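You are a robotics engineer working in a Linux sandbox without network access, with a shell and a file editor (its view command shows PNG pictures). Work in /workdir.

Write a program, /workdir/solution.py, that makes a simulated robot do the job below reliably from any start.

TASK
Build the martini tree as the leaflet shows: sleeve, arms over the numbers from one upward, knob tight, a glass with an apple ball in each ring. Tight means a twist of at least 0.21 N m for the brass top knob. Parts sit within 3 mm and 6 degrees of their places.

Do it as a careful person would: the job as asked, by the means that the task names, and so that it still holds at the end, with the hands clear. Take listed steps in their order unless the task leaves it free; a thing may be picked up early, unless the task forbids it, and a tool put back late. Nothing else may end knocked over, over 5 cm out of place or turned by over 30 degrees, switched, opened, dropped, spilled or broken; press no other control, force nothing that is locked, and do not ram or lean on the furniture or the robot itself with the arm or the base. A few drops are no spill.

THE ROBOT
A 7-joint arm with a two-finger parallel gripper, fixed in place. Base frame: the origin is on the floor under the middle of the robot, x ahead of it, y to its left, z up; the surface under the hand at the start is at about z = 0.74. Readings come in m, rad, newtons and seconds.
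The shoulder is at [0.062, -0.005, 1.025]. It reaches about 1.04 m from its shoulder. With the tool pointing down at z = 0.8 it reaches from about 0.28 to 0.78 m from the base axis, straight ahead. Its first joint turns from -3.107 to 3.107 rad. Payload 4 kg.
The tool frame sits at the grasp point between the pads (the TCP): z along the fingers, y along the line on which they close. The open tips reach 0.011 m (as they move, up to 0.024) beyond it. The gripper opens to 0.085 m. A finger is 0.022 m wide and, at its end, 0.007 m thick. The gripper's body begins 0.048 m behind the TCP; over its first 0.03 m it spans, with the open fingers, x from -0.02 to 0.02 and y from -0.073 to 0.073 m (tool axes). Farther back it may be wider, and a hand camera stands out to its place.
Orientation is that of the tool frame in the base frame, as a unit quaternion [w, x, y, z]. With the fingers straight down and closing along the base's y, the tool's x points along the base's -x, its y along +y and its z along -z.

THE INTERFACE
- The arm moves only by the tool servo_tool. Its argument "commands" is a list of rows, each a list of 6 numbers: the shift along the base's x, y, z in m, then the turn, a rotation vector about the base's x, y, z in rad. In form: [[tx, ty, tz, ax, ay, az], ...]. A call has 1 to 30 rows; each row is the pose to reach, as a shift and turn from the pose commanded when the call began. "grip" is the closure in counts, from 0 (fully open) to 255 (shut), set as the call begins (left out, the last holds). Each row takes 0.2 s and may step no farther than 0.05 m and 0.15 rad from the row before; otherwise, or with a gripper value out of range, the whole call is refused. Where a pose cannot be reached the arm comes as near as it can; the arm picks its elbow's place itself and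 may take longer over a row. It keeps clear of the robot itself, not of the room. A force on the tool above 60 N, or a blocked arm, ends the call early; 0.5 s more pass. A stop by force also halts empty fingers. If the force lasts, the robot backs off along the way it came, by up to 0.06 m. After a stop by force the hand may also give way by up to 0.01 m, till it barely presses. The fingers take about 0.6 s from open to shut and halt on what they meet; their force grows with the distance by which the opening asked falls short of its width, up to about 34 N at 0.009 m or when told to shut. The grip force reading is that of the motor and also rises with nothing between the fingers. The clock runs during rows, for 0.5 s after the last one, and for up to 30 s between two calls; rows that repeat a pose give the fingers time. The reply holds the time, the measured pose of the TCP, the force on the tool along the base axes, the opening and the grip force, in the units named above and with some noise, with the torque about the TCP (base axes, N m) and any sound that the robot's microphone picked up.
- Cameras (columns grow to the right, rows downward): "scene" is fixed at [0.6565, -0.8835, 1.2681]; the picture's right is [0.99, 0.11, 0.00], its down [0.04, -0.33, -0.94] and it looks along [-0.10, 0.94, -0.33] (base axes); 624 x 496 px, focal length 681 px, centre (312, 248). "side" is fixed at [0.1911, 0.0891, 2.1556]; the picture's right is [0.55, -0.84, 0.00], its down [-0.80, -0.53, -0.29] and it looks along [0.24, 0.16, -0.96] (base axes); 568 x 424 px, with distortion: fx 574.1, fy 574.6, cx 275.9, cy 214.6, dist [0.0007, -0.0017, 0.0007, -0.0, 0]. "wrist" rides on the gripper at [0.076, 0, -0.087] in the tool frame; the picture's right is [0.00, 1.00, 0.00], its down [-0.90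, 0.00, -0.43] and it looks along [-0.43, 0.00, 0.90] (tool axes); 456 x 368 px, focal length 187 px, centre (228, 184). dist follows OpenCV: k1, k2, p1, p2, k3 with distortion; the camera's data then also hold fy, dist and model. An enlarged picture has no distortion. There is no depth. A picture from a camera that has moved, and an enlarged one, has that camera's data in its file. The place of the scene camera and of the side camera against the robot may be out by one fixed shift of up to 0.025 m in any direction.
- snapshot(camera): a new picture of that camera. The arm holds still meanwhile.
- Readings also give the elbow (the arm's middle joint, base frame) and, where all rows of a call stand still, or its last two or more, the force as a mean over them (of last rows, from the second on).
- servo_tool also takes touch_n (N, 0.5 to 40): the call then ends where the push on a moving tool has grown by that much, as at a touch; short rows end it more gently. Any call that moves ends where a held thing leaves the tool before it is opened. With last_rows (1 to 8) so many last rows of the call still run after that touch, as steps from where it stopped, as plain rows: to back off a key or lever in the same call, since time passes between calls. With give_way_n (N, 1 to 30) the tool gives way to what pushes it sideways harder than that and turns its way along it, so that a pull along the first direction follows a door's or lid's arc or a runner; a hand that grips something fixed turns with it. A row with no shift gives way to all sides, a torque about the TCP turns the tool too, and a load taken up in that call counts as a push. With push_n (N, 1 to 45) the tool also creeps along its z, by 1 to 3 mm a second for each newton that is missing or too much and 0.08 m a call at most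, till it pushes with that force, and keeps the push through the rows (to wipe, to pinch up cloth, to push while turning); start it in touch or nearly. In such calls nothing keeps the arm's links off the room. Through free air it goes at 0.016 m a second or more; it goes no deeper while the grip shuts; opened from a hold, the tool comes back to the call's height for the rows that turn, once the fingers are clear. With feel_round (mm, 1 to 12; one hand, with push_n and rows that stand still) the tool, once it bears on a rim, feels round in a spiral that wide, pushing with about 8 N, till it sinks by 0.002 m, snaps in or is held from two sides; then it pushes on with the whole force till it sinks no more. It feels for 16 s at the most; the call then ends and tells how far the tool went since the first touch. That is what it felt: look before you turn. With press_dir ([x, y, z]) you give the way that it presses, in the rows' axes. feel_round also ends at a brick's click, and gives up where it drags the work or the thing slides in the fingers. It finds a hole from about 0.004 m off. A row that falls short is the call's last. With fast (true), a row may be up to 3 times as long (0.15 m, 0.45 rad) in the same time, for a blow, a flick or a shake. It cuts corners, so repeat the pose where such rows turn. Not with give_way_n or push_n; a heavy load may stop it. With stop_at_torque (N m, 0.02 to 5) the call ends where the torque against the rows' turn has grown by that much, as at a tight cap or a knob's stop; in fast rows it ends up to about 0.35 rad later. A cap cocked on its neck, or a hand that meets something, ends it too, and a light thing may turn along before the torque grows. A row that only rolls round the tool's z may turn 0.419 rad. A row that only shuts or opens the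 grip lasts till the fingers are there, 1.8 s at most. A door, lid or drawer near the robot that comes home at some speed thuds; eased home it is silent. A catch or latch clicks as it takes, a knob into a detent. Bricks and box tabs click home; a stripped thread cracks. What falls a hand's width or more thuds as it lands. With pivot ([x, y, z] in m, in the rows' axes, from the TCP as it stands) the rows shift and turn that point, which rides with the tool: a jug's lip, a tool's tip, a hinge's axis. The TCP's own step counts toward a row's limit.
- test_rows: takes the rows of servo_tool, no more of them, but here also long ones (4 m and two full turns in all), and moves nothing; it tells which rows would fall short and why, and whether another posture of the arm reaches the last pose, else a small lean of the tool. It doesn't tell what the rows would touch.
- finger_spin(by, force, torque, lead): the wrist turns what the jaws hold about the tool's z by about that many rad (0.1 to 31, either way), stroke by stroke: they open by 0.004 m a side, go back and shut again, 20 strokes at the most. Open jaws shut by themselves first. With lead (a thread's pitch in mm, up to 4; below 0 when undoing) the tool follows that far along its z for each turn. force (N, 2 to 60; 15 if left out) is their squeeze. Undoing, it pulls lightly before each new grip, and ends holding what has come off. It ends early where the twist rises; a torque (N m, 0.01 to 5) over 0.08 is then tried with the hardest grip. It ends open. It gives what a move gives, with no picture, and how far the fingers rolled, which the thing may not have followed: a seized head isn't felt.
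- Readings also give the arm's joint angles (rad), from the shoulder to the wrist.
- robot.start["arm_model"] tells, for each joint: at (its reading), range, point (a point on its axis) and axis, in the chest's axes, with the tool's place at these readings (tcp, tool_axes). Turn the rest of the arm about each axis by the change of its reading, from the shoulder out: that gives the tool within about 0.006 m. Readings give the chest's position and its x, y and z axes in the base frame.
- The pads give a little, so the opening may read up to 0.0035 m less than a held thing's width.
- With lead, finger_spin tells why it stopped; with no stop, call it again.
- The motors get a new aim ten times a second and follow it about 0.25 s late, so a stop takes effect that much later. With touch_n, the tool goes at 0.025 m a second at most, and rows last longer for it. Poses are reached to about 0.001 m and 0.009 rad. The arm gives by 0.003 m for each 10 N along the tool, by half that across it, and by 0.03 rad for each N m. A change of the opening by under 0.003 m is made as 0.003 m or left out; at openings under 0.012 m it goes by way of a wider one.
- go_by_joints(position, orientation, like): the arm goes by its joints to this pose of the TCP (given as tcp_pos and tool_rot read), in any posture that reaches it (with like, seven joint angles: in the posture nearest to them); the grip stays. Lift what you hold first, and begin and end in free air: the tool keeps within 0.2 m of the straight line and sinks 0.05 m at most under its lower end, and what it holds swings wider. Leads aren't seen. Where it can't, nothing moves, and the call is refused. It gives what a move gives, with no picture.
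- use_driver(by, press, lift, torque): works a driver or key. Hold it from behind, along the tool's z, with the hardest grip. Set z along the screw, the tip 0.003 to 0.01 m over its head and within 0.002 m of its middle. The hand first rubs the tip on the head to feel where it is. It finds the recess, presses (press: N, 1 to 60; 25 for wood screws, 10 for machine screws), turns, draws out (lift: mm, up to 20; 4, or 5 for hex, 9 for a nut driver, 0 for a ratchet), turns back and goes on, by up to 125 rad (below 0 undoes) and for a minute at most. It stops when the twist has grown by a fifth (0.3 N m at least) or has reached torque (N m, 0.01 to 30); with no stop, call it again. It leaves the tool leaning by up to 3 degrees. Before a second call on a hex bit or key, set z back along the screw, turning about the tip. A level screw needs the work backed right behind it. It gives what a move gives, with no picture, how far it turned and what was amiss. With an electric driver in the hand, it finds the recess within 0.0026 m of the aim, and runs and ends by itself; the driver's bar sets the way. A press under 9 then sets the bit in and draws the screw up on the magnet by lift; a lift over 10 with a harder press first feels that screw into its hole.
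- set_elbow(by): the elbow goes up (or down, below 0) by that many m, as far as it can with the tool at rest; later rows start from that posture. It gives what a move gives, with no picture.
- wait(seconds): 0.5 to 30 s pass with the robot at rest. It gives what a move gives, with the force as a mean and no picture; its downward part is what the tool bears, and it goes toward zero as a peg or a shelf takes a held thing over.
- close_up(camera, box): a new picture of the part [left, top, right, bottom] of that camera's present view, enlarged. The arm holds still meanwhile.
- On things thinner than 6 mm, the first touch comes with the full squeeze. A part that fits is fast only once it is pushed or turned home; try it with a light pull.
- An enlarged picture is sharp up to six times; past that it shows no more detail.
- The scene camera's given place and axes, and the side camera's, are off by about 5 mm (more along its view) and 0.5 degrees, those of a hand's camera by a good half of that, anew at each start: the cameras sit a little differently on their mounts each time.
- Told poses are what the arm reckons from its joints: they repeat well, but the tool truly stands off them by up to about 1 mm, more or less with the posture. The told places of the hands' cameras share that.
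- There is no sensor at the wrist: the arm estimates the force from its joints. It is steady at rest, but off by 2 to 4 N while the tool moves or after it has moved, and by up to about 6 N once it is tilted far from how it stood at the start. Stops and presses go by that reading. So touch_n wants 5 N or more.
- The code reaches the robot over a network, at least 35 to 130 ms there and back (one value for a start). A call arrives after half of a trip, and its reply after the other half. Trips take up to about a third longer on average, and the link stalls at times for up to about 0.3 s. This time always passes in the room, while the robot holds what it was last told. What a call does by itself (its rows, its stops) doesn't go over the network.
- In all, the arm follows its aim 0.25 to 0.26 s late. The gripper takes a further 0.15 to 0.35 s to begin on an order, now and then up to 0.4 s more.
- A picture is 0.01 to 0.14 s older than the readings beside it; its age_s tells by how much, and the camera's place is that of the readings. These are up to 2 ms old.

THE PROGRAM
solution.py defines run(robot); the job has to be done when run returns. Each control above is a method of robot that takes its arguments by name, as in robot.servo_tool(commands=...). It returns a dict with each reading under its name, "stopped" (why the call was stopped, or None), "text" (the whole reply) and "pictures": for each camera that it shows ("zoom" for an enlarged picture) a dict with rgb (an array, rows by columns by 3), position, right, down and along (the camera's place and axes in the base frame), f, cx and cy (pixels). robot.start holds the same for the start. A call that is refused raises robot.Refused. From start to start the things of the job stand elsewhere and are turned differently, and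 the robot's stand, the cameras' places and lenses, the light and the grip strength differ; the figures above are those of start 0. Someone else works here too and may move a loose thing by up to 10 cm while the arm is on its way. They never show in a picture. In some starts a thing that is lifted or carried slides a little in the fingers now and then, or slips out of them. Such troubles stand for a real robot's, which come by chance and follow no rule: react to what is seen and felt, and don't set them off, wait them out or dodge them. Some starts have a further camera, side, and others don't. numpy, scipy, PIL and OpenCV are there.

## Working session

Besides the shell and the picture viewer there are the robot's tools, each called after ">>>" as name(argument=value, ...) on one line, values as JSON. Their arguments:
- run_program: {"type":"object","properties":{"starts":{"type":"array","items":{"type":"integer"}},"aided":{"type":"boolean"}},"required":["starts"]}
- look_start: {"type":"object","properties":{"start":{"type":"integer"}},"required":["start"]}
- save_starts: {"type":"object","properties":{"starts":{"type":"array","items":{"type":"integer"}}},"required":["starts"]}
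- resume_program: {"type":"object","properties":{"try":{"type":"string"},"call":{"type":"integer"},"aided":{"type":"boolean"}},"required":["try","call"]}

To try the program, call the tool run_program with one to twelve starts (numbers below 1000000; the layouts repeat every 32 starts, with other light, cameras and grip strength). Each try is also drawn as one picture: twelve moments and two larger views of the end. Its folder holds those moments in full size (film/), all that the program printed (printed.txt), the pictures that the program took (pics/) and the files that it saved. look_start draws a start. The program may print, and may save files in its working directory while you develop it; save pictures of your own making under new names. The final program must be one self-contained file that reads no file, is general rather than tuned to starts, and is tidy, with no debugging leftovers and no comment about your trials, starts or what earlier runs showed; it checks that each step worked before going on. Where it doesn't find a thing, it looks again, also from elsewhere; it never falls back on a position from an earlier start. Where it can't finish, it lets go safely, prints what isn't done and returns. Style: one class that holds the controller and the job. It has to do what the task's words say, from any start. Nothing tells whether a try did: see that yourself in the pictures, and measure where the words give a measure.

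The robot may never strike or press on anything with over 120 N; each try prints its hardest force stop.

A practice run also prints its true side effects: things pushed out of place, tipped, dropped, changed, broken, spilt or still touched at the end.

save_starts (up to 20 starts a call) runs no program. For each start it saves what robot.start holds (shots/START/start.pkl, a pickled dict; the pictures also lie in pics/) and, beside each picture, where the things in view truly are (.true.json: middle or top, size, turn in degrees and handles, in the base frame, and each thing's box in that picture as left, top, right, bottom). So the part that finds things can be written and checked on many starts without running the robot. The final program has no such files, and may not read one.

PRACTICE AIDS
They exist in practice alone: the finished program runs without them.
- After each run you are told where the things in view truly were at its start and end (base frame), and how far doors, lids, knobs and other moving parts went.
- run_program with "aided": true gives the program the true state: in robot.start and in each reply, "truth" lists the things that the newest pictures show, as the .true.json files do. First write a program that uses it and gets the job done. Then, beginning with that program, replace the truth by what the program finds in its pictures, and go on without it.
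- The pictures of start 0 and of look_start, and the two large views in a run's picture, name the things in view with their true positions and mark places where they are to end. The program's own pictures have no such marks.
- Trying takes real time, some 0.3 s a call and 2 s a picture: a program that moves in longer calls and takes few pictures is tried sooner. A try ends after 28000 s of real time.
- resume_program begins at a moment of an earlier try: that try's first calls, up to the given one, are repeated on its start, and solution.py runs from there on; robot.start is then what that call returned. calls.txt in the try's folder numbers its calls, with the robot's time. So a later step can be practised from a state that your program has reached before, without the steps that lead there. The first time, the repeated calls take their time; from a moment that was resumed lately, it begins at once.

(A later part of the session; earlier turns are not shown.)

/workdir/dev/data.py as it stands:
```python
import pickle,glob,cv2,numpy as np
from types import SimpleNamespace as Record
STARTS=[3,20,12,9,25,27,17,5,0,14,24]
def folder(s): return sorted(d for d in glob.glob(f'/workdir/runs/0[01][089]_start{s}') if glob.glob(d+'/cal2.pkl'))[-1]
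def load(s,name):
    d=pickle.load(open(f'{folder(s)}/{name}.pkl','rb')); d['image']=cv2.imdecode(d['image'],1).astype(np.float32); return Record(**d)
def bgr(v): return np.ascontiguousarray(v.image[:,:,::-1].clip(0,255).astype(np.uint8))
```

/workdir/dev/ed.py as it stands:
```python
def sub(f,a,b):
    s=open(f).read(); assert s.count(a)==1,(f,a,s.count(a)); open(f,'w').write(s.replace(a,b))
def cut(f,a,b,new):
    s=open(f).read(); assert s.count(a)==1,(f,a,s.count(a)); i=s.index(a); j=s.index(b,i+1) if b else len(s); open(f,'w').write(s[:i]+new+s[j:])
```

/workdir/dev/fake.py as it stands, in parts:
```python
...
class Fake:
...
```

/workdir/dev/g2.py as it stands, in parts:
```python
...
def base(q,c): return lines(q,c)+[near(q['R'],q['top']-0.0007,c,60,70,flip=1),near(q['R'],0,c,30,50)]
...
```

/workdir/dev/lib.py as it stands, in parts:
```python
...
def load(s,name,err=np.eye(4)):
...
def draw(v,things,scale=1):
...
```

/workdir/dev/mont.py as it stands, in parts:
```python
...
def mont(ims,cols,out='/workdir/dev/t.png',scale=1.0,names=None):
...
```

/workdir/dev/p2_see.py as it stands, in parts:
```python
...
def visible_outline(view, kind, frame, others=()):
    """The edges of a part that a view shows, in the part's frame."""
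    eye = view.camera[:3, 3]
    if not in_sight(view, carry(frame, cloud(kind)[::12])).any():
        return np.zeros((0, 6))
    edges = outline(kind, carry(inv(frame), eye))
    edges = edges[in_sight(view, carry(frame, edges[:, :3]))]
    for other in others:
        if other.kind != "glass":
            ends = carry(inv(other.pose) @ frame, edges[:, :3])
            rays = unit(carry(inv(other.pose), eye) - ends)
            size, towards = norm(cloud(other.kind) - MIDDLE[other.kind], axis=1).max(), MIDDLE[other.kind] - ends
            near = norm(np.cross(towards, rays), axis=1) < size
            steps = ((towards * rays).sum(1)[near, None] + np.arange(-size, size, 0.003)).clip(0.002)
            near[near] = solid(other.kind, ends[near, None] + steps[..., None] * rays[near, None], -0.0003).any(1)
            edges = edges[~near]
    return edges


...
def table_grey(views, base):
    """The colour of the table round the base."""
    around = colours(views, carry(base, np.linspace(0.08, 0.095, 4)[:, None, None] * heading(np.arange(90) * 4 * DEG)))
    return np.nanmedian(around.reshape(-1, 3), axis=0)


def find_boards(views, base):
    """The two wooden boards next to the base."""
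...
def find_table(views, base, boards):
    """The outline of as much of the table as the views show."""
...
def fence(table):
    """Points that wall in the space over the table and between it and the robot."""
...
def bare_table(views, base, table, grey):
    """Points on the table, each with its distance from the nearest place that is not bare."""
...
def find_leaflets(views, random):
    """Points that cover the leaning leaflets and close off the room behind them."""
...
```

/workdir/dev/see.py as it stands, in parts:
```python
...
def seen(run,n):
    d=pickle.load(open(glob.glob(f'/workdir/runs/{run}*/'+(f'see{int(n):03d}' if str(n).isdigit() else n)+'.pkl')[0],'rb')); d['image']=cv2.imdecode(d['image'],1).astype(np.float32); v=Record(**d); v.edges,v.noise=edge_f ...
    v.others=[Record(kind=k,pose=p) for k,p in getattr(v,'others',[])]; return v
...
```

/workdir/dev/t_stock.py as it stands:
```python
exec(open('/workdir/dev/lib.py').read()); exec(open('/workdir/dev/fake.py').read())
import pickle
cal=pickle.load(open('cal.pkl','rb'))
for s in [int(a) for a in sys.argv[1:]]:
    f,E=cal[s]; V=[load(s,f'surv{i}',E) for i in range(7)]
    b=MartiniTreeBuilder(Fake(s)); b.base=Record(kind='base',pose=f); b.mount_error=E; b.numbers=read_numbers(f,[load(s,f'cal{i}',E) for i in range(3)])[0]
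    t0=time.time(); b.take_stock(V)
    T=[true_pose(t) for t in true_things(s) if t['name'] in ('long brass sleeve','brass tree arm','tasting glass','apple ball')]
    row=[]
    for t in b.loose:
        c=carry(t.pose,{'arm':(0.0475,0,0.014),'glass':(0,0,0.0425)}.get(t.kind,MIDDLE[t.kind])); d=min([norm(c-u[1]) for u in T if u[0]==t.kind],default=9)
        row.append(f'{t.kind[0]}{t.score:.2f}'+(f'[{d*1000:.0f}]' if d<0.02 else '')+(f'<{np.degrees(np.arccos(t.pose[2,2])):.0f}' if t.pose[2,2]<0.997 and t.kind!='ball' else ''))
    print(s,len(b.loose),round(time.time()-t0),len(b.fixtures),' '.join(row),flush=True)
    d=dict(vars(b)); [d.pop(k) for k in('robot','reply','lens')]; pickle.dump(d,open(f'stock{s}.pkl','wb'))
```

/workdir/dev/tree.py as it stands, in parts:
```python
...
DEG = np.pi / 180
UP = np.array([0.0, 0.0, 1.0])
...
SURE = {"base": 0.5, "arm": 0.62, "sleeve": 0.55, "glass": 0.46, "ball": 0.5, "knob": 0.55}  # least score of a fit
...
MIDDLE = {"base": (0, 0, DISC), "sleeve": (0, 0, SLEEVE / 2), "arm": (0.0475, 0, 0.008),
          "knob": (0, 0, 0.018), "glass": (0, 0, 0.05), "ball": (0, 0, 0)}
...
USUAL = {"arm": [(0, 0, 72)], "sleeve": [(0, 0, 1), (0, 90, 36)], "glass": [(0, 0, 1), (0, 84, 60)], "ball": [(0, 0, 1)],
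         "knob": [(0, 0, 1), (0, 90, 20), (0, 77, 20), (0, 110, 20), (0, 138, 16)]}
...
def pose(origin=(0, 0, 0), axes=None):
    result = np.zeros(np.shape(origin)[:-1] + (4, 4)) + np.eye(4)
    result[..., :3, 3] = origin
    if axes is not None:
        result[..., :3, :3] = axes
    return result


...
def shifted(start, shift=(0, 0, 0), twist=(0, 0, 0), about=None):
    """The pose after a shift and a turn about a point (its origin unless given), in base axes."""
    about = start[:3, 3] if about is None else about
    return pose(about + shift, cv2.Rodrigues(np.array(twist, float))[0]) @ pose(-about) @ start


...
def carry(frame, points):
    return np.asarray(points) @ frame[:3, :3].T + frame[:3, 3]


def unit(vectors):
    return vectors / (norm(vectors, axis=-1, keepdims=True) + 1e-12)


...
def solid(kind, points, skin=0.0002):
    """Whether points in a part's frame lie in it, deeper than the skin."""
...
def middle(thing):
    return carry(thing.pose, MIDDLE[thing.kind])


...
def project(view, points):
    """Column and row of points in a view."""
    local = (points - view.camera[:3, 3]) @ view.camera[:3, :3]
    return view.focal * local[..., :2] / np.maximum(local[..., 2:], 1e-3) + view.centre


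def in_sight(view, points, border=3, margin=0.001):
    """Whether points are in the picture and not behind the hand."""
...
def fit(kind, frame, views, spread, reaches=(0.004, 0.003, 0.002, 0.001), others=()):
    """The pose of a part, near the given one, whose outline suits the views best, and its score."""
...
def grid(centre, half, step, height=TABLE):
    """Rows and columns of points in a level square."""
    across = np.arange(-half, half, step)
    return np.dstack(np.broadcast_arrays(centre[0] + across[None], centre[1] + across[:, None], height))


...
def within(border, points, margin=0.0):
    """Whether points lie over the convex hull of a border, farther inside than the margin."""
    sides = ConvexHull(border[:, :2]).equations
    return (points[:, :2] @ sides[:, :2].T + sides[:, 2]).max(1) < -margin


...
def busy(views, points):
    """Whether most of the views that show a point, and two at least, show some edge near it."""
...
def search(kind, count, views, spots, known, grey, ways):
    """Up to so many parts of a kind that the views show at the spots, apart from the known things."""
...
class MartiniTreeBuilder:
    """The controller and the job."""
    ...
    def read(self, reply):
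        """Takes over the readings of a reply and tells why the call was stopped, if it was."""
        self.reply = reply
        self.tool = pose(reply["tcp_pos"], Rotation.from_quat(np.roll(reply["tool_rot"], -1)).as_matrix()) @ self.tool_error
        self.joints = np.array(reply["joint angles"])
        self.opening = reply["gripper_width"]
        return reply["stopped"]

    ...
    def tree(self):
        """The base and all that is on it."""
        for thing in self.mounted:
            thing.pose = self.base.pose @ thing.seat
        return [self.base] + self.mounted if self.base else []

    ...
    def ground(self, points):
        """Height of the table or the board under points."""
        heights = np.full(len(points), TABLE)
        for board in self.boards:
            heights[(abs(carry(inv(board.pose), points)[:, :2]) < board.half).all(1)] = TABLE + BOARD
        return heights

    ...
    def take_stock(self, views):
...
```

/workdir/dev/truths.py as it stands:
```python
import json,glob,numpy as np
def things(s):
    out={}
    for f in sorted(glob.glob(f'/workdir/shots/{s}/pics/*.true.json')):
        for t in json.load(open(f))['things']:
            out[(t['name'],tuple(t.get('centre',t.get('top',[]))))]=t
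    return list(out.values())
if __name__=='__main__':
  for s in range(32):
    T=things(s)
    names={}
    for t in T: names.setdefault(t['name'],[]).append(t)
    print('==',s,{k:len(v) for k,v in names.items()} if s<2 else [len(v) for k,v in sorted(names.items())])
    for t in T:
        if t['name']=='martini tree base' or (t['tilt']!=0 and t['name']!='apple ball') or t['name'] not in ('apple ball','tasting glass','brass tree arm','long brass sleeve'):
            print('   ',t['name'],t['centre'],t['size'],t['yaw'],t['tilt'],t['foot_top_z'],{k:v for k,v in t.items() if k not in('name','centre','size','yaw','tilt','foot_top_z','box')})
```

View /workdir/dev/t.png

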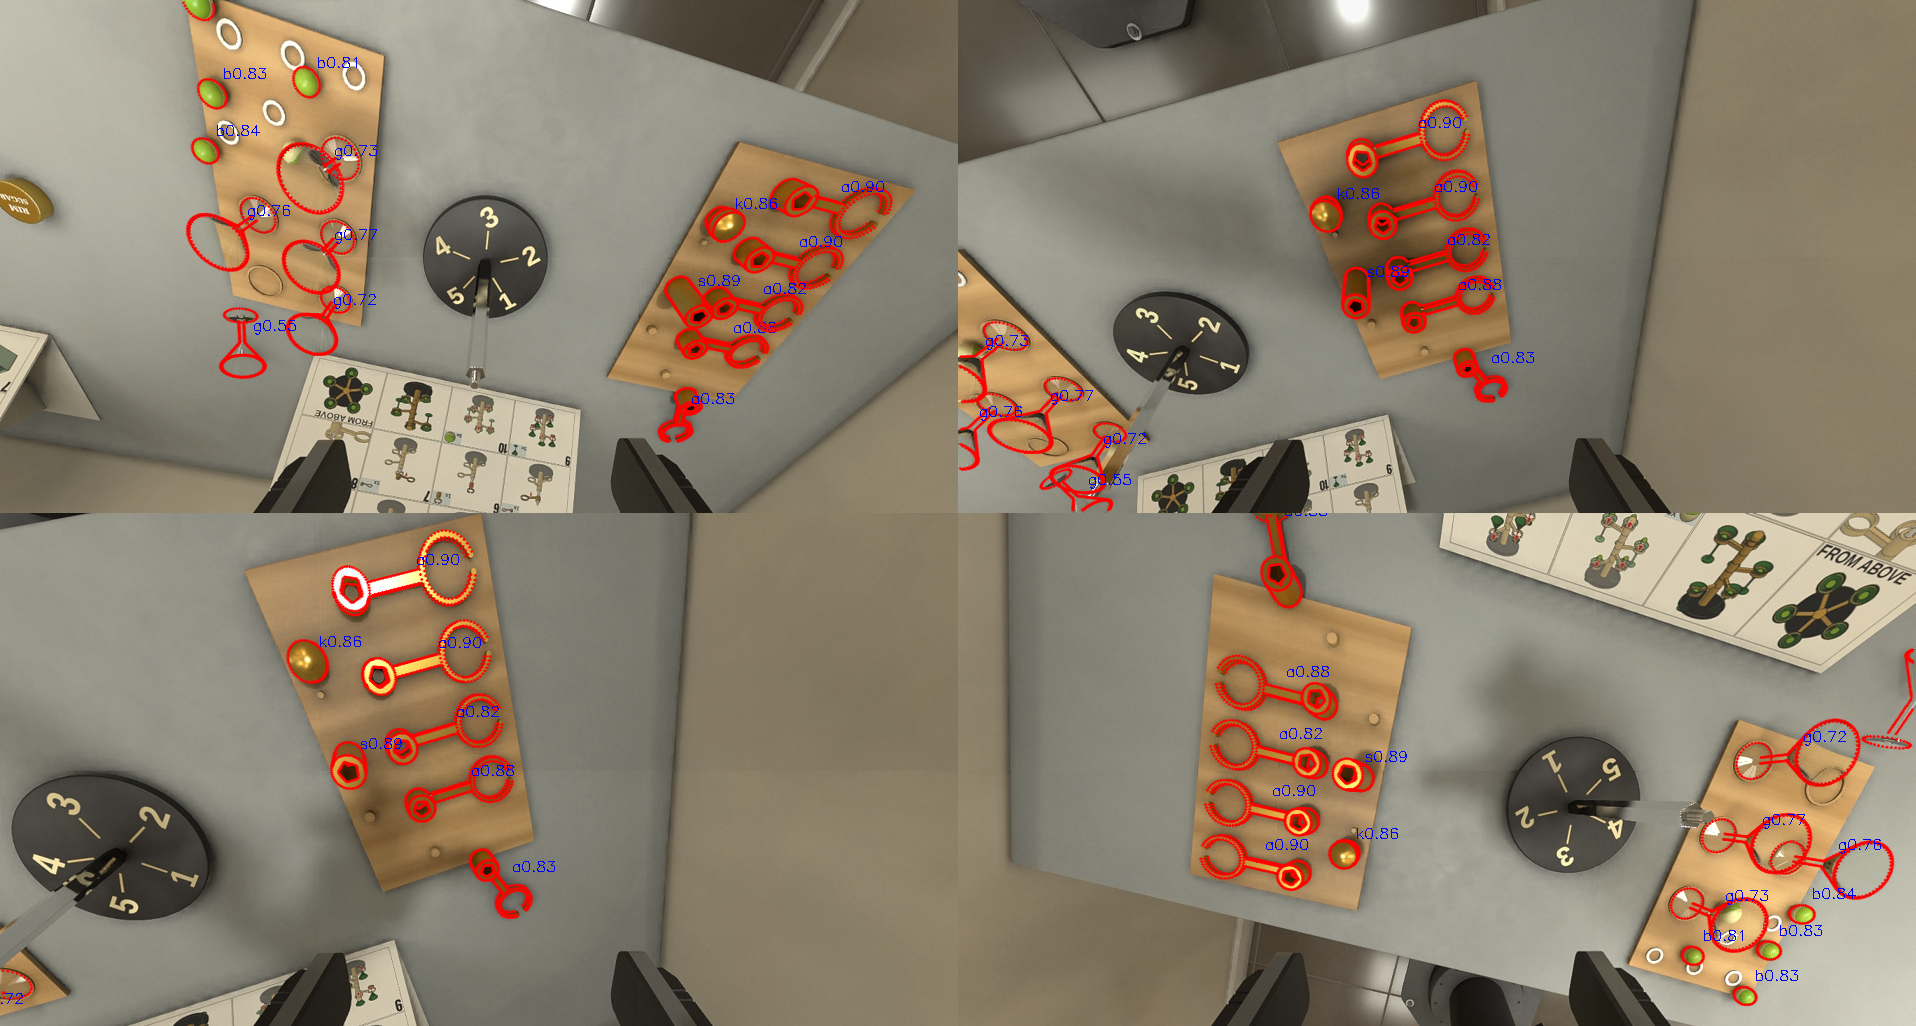

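```bash
cd /workdir/dev; python - <<'E'
from ed import *
sub('p2_see.py','''        if other.kind != "glass":
            ends =''','''        if not solid(other.kind, carry(inv(other.pose) @ frame, [MIDDLE[kind]])).any():  # else a ball in its glass
            ends =''')
E
cat > t_stock2.py <<'E'
# t_stock2.py RUN N : redo take_stock on a run's saved survey views
exec(open('/workdir/dev/see.py').read().split("if __name__")[0]); exec(open('/workdir/dev/fake.py').read())
run,n=sys.argv[1:3]
st=pickle.load(open(glob.glob(f'/workdir/runs/{run}*/ck{sys.argv[3] if len(sys.argv)>3 else n}.pkl')[0],'rb'))
V=[seen(run,os.path.basename(f)[:-4]) for f in sorted(glob.glob(f'/workdir/runs/{run}*/surv{n}_*.pkl'))]
b=MartiniTreeBuilder(Fake(0)); vars(b).update(st); b.loose=[]; t0=time.time(); b.take_stock(V)
print(round(time.time()-t0),len(b.loose),' '.join(f'{t.kind[0]}{t.score:.2f}{(middle(t) * 1000).round()}<{np.degrees(np.arccos(min(1, t.pose[2, 2]))):.0f}' for t in b.loose))
E
python - <<'E'
from ed import *
sub('t_stock.py',"t0=time.time(); b.take_stock(V)","""t0=time.time(); b.grey, b.boards = table_grey(V, f), find_boards(V, f); b.table = find_table(V, f, b.boards)
    b.fixtures = np.vstack(find_leaflets(V, b.random) + [fence(b.table)]); b.bare = bare_table(V, f, b.table, b.grey); b.take_stock(V)""")
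E
export OMP_NUM_THREADS=1; python t_stock2.py 012_start20 86; (python t_stock.py 0 3 5 9 12 > /tmp/a.txt &  python t_stock.py 14 17 20 24 25 27 > /tmp/b.txt; wait); cat /tmp/a.txt /tmp/b.txt
```

```text
27 17 a0.89[-27. 620. 755.]<0 a0.89[ 16. 665. 755.]<0 a0.87[102. 755. 755.]<0 a0.82[182. 871. 751.]<4 a0.81[ 59. 710. 755.]<0 s0.89[130. 640. 782.]<0 g0.76[453. 376. 798.]<0 g0.76[514. 311. 798.]<0 g0.73[390. 318. 798.]<0 g0.71[515. 435. 798.]<0 g0.54[676. 416. 763.]<84 b0.84[501. 241. 758.]<1 b0.83[452. 216. 758.]<2 b0.82[406. 171. 758.]<1 b0.80[368. 257. 758.]<1 b0.72[424. 291. 759.]<0 k0.84[ 72. 578. 764.]<0
0 17 28 8412 a0.90[3] a0.88[3] a0.87[4] a0.87[3] a0.86[3] s0.90[3] g0.75[2] g0.75[2] g0.74[2] g0.74[3] g0.68[3] b0.85 b0.84[2] b0.81[2] b0.80[2] b0.75[2] k0.86
3 17 30 11403 a0.93[2] a0.93[2] a0.88[1] a0.88[1] a0.87[2] s0.79[2] g0.79[2] g0.76[1] g0.74[1] g0.65[2] g0.58[2]<86 b0.87[1] b0.84 b0.82[0] b0.80[1] b0.80[1] k0.60<92
5 17 32 9059 a0.88[2] a0.86[3] a0.84[2] a0.83[3] a0.81[2] s0.82[2] g0.69[2] g0.68[3] g0.67[3] g0.66[2] g0.55[3] b0.75[2] b0.72[2] b0.69[3] b0.62 b0.55[4] k0.72
9 17 26 8354 a0.93[2] a0.91[2] a0.90[2] a0.86[2]<5 a0.85[2] s0.90[2] g0.76[2] g0.76[1] g0.75[1] g0.73[1]<83 g0.72[0]<84 b0.85[1] b0.85[1] b0.84 b0.83[1] b0.69[2] k0.81
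12 17 30 8760 a0.91[2]<11 a0.90[2] a0.90[2] a0.89[2] a0.88[2] s0.85[2]<90 g0.77[2] g0.72[3] g0.71[2]<83 g0.70[2] g0.65[2] b0.79[2] b0.79[2] b0.77 b0.76[2] b0.75[2] k0.83<145
14 17 31 8740 a0.90[2] a0.89[1] a0.88[1] a0.88[2] a0.86[1]<8 s0.83[1]<90 g0.71[1] g0.67[1] g0.66[2] g0.66[1]<83 g0.57[2] b0.81 b0.79[1] b0.77[2] b0.76[2] b0.73[2] k0.83
17 17 29 8470 a0.91[3] a0.89[3] a0.88[4] a0.88[4] a0.66[4] s0.71[4]<91 g0.72[1] g0.70[2]<84 g0.68[2] g0.67[2] g0.62[3] b0.85 b0.81[1] b0.78[2] b0.77[1] b0.76[2] k0.76
20 17 38 4988 a0.92[2] a0.91[2] a0.90[2] a0.86[3] a0.82[2] s0.91[2] g0.77[3] g0.76[2] g0.73[2] g0.73[2] g0.60[2]<82 b0.79[2] b0.78[2] b0.76 b0.76[2] b0.73[2] k0.86
24 17 30 8682 a0.92[1] a0.91[1] a0.90[1] a0.90[0] a0.87[1] s0.85[1]<90 g0.78[2] g0.76[2] g0.74[2] g0.70[1]<83 g0.61[2] b0.80[1] b0.76 b0.75[2] b0.73[1] b0.70[3] k0.79
25 16 32 8357 a0.90[1]<20 a0.79[3] a0.79[1] a0.79[2] a0.78[1] s0.68[2]<90 g0.65[3] g0.62[2] g0.62[3] g0.59[2]<85 g0.59[2] b0.72 b0.69[2] b0.66[2] b0.65[3] b0.57[3]
27 17 28 8412 a0.89[1] a0.89[2] a0.88[2] a0.88[1] a0.86[2] s0.84[1]<90 g0.78[3] g0.77[3] g0.70[3] g0.69[4] g0.68[3]<83 b0.86[3] b0.82 b0.82[3] b0.81[3] b0.79[2] k0.71<93
```

```bash
cd /workdir/dev; cat > t_k25.py <<'E'
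exec(open('/workdir/dev/lib.py').read()); exec(open('/workdir/dev/fake.py').read())
import pickle
cal=pickle.load(open('cal.pkl','rb')); s=25
f,E=cal[s]; V=[load(s,f'surv{i}',E) for i in range(7)]
st=pickle.load(open(f'stock{s}.pkl','rb')); b=MartiniTreeBuilder(Fake(s)); vars(b).update(st)
spots = grid(b.base.pose[:3, 3], 0.62, 0.0027).reshape(-1, 3)
spots = spots[within(b.table, spots, -0.02) & (norm(spots[:, :2], axis=1) < 1.0)]
spots = spots[cKDTree(b.fixtures[:, :2]).query(spots[:, :2], distance_upper_bound=0.007)[0] > 0.007]
spots = spots[busy(V, spots + 0.02 * UP)]; spots[:, 2] = b.ground(spots)
SURE['knob']=0.3
found=search('knob',3,V,spots,b.tree()+b.loose,b.grey,USUAL)
for t in found: print(t.score,middle(t),np.degrees(np.arccos(t.pose[2,2])))
t=found[0]; ims=[]
for v in V:
    if in_sight(v,middle(t)[None],20).all():
        u=project(v,middle(t)); im=draw(v,[t],4); c=(u*4).astype(int); ims.append(cv2.getRectSubPix(im,(400,400),(float(c[0]),float(c[1])))); print(fit('knob',t.pose,[v],[1e-5]*6,(0.001,),b.tree()+b.loose)[1])
mont(ims,4)
E
python t_k25.py
```

```text
0.49351735871092683 [0.58 0.37 0.75] 78.38254230503533
0.2367371629492955
0.35709520667251055
0.4703522931665525
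0.5935488092858738
0.45010537763530195
0.4040923667790683
0.1651519888348971
```

View /workdir/dev/t.png

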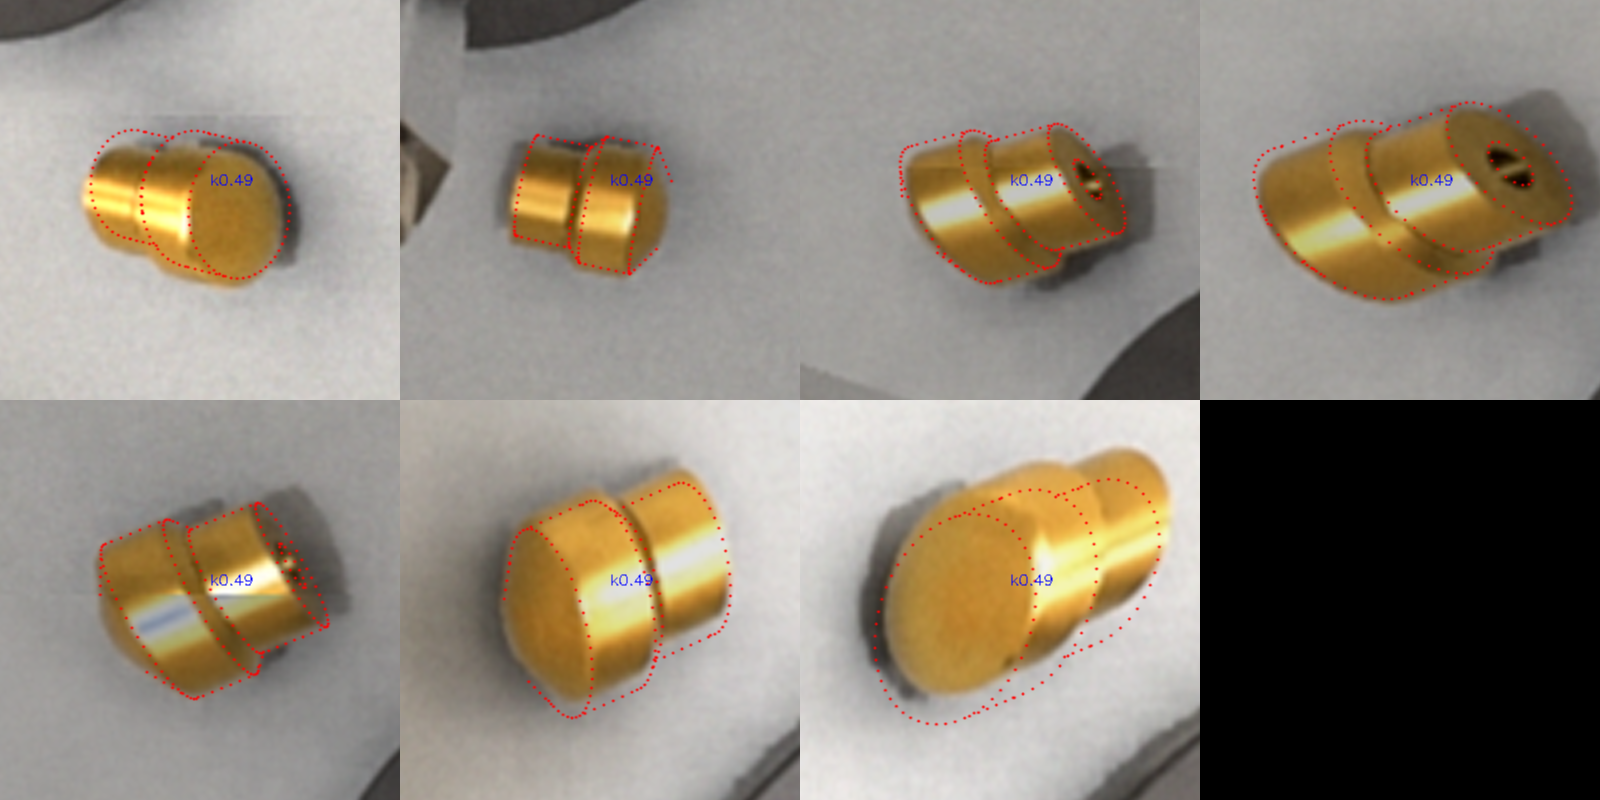

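```bash
cd /workdir/dev; cat >> t_k25.py <<'E'
for v in V:
    best=max((fit('knob',pose(d)@t.pose,[v],[0.004,0.004,0.0002,0.02,0.02,0.2],(0.005,0.004,0.003,0.002,0.001),b.tree()+b.loose) for d in ((0,0,0),(0.003,0,0),(-0.003,0,0),(0,0.003,0),(0,-0.003,0))),key=lambda r:r[1])
    print(f'{best[1]:.2f}',(carry(best[0],MIDDLE['knob'])*1000).round(1),np.degrees(np.arctan2(best[0][1,2],best[0][0,2])).round(),np.degrees(np.arccos(best[0][2,2])).round())
E
python t_k25.py | tail -7
```

```text
0.58 [582.  372.6 753.2] 142.0 80.0
0.44 [580.  372.1 753.2] 145.0 79.0
0.58 [577.5 370.  753.2] 145.0 78.0
0.71 [576.9 370.8 753.2] 144.0 79.0
0.56 [577.8 372.  753.2] 145.0 79.0
0.75 [579.7 372.8 753.2] 144.0 79.0
0.75 [582.2 372.8 753.2] 144.0 79.0
```

```bash
cd /workdir/dev; python - <<'E'
src=open('t_k25.py').read().split("t=found[0]")[0]
exec(src); t=found[0]
for dz in (-0.003,0.003):
  for tilt in (0,12):
    p=pose(dz*UP)@t.pose; ax=unit(np.cross(UP,p[:3,2])); p=shifted(p,(0,0,0),ax*tilt*DEG,carry(p,MIDDLE['knob']))
    for reaches in ((0.005, 0.004, 0.003, 0.002), (0.002, 0.001)): p,sc=fit('knob',p,V,[0.003]*3+[0.15]*3,reaches,b.tree()+b.loose)
    print(dz,tilt,f'{sc:.2f}',(carry(p,MIDDLE['knob'])*1000).round(1),np.degrees(np.arccos(p[2,2])).round())
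print([ (o.kind,(o.pose[2,3]*1000).round(1)) for o in b.loose], b.base.pose[2,3])
E
```

```text
0.49351735871092683 [0.58 0.37 0.75] 78.38254230503533
-0.003 0 0.47 [577.9 371.5 753.2] 78.0
-0.003 12 0.51 [578.2 371.6 753.3] 78.0
0.003 0 0.50 [578.1 371.5 753.3] 78.0
0.003 12 0.50 [578.4 371.6 753.6] 79.0
[('arm', np.float64(744.6)), ('arm', np.float64(747.8)), ('arm', np.float64(747.9)), ('arm', np.float64(747.9)), ('arm', np.float64(748.0)), ('sleeve', np.float64(753.0)), ('glass', np.float64(746.7)), ('glass', np.float64(748.1)), ('glass', np.float64(747.4)), ('glass', np.float64(759.6)), ('glass', np.float64(747.3)), ('ball', np.float64(758.2)), ('ball', np.float64(758.8)), ('ball', np.float64(758.7)), ('ball', np.float64(759.1)), ('ball', np.float64(760.6))] 0.7403966566868094
```

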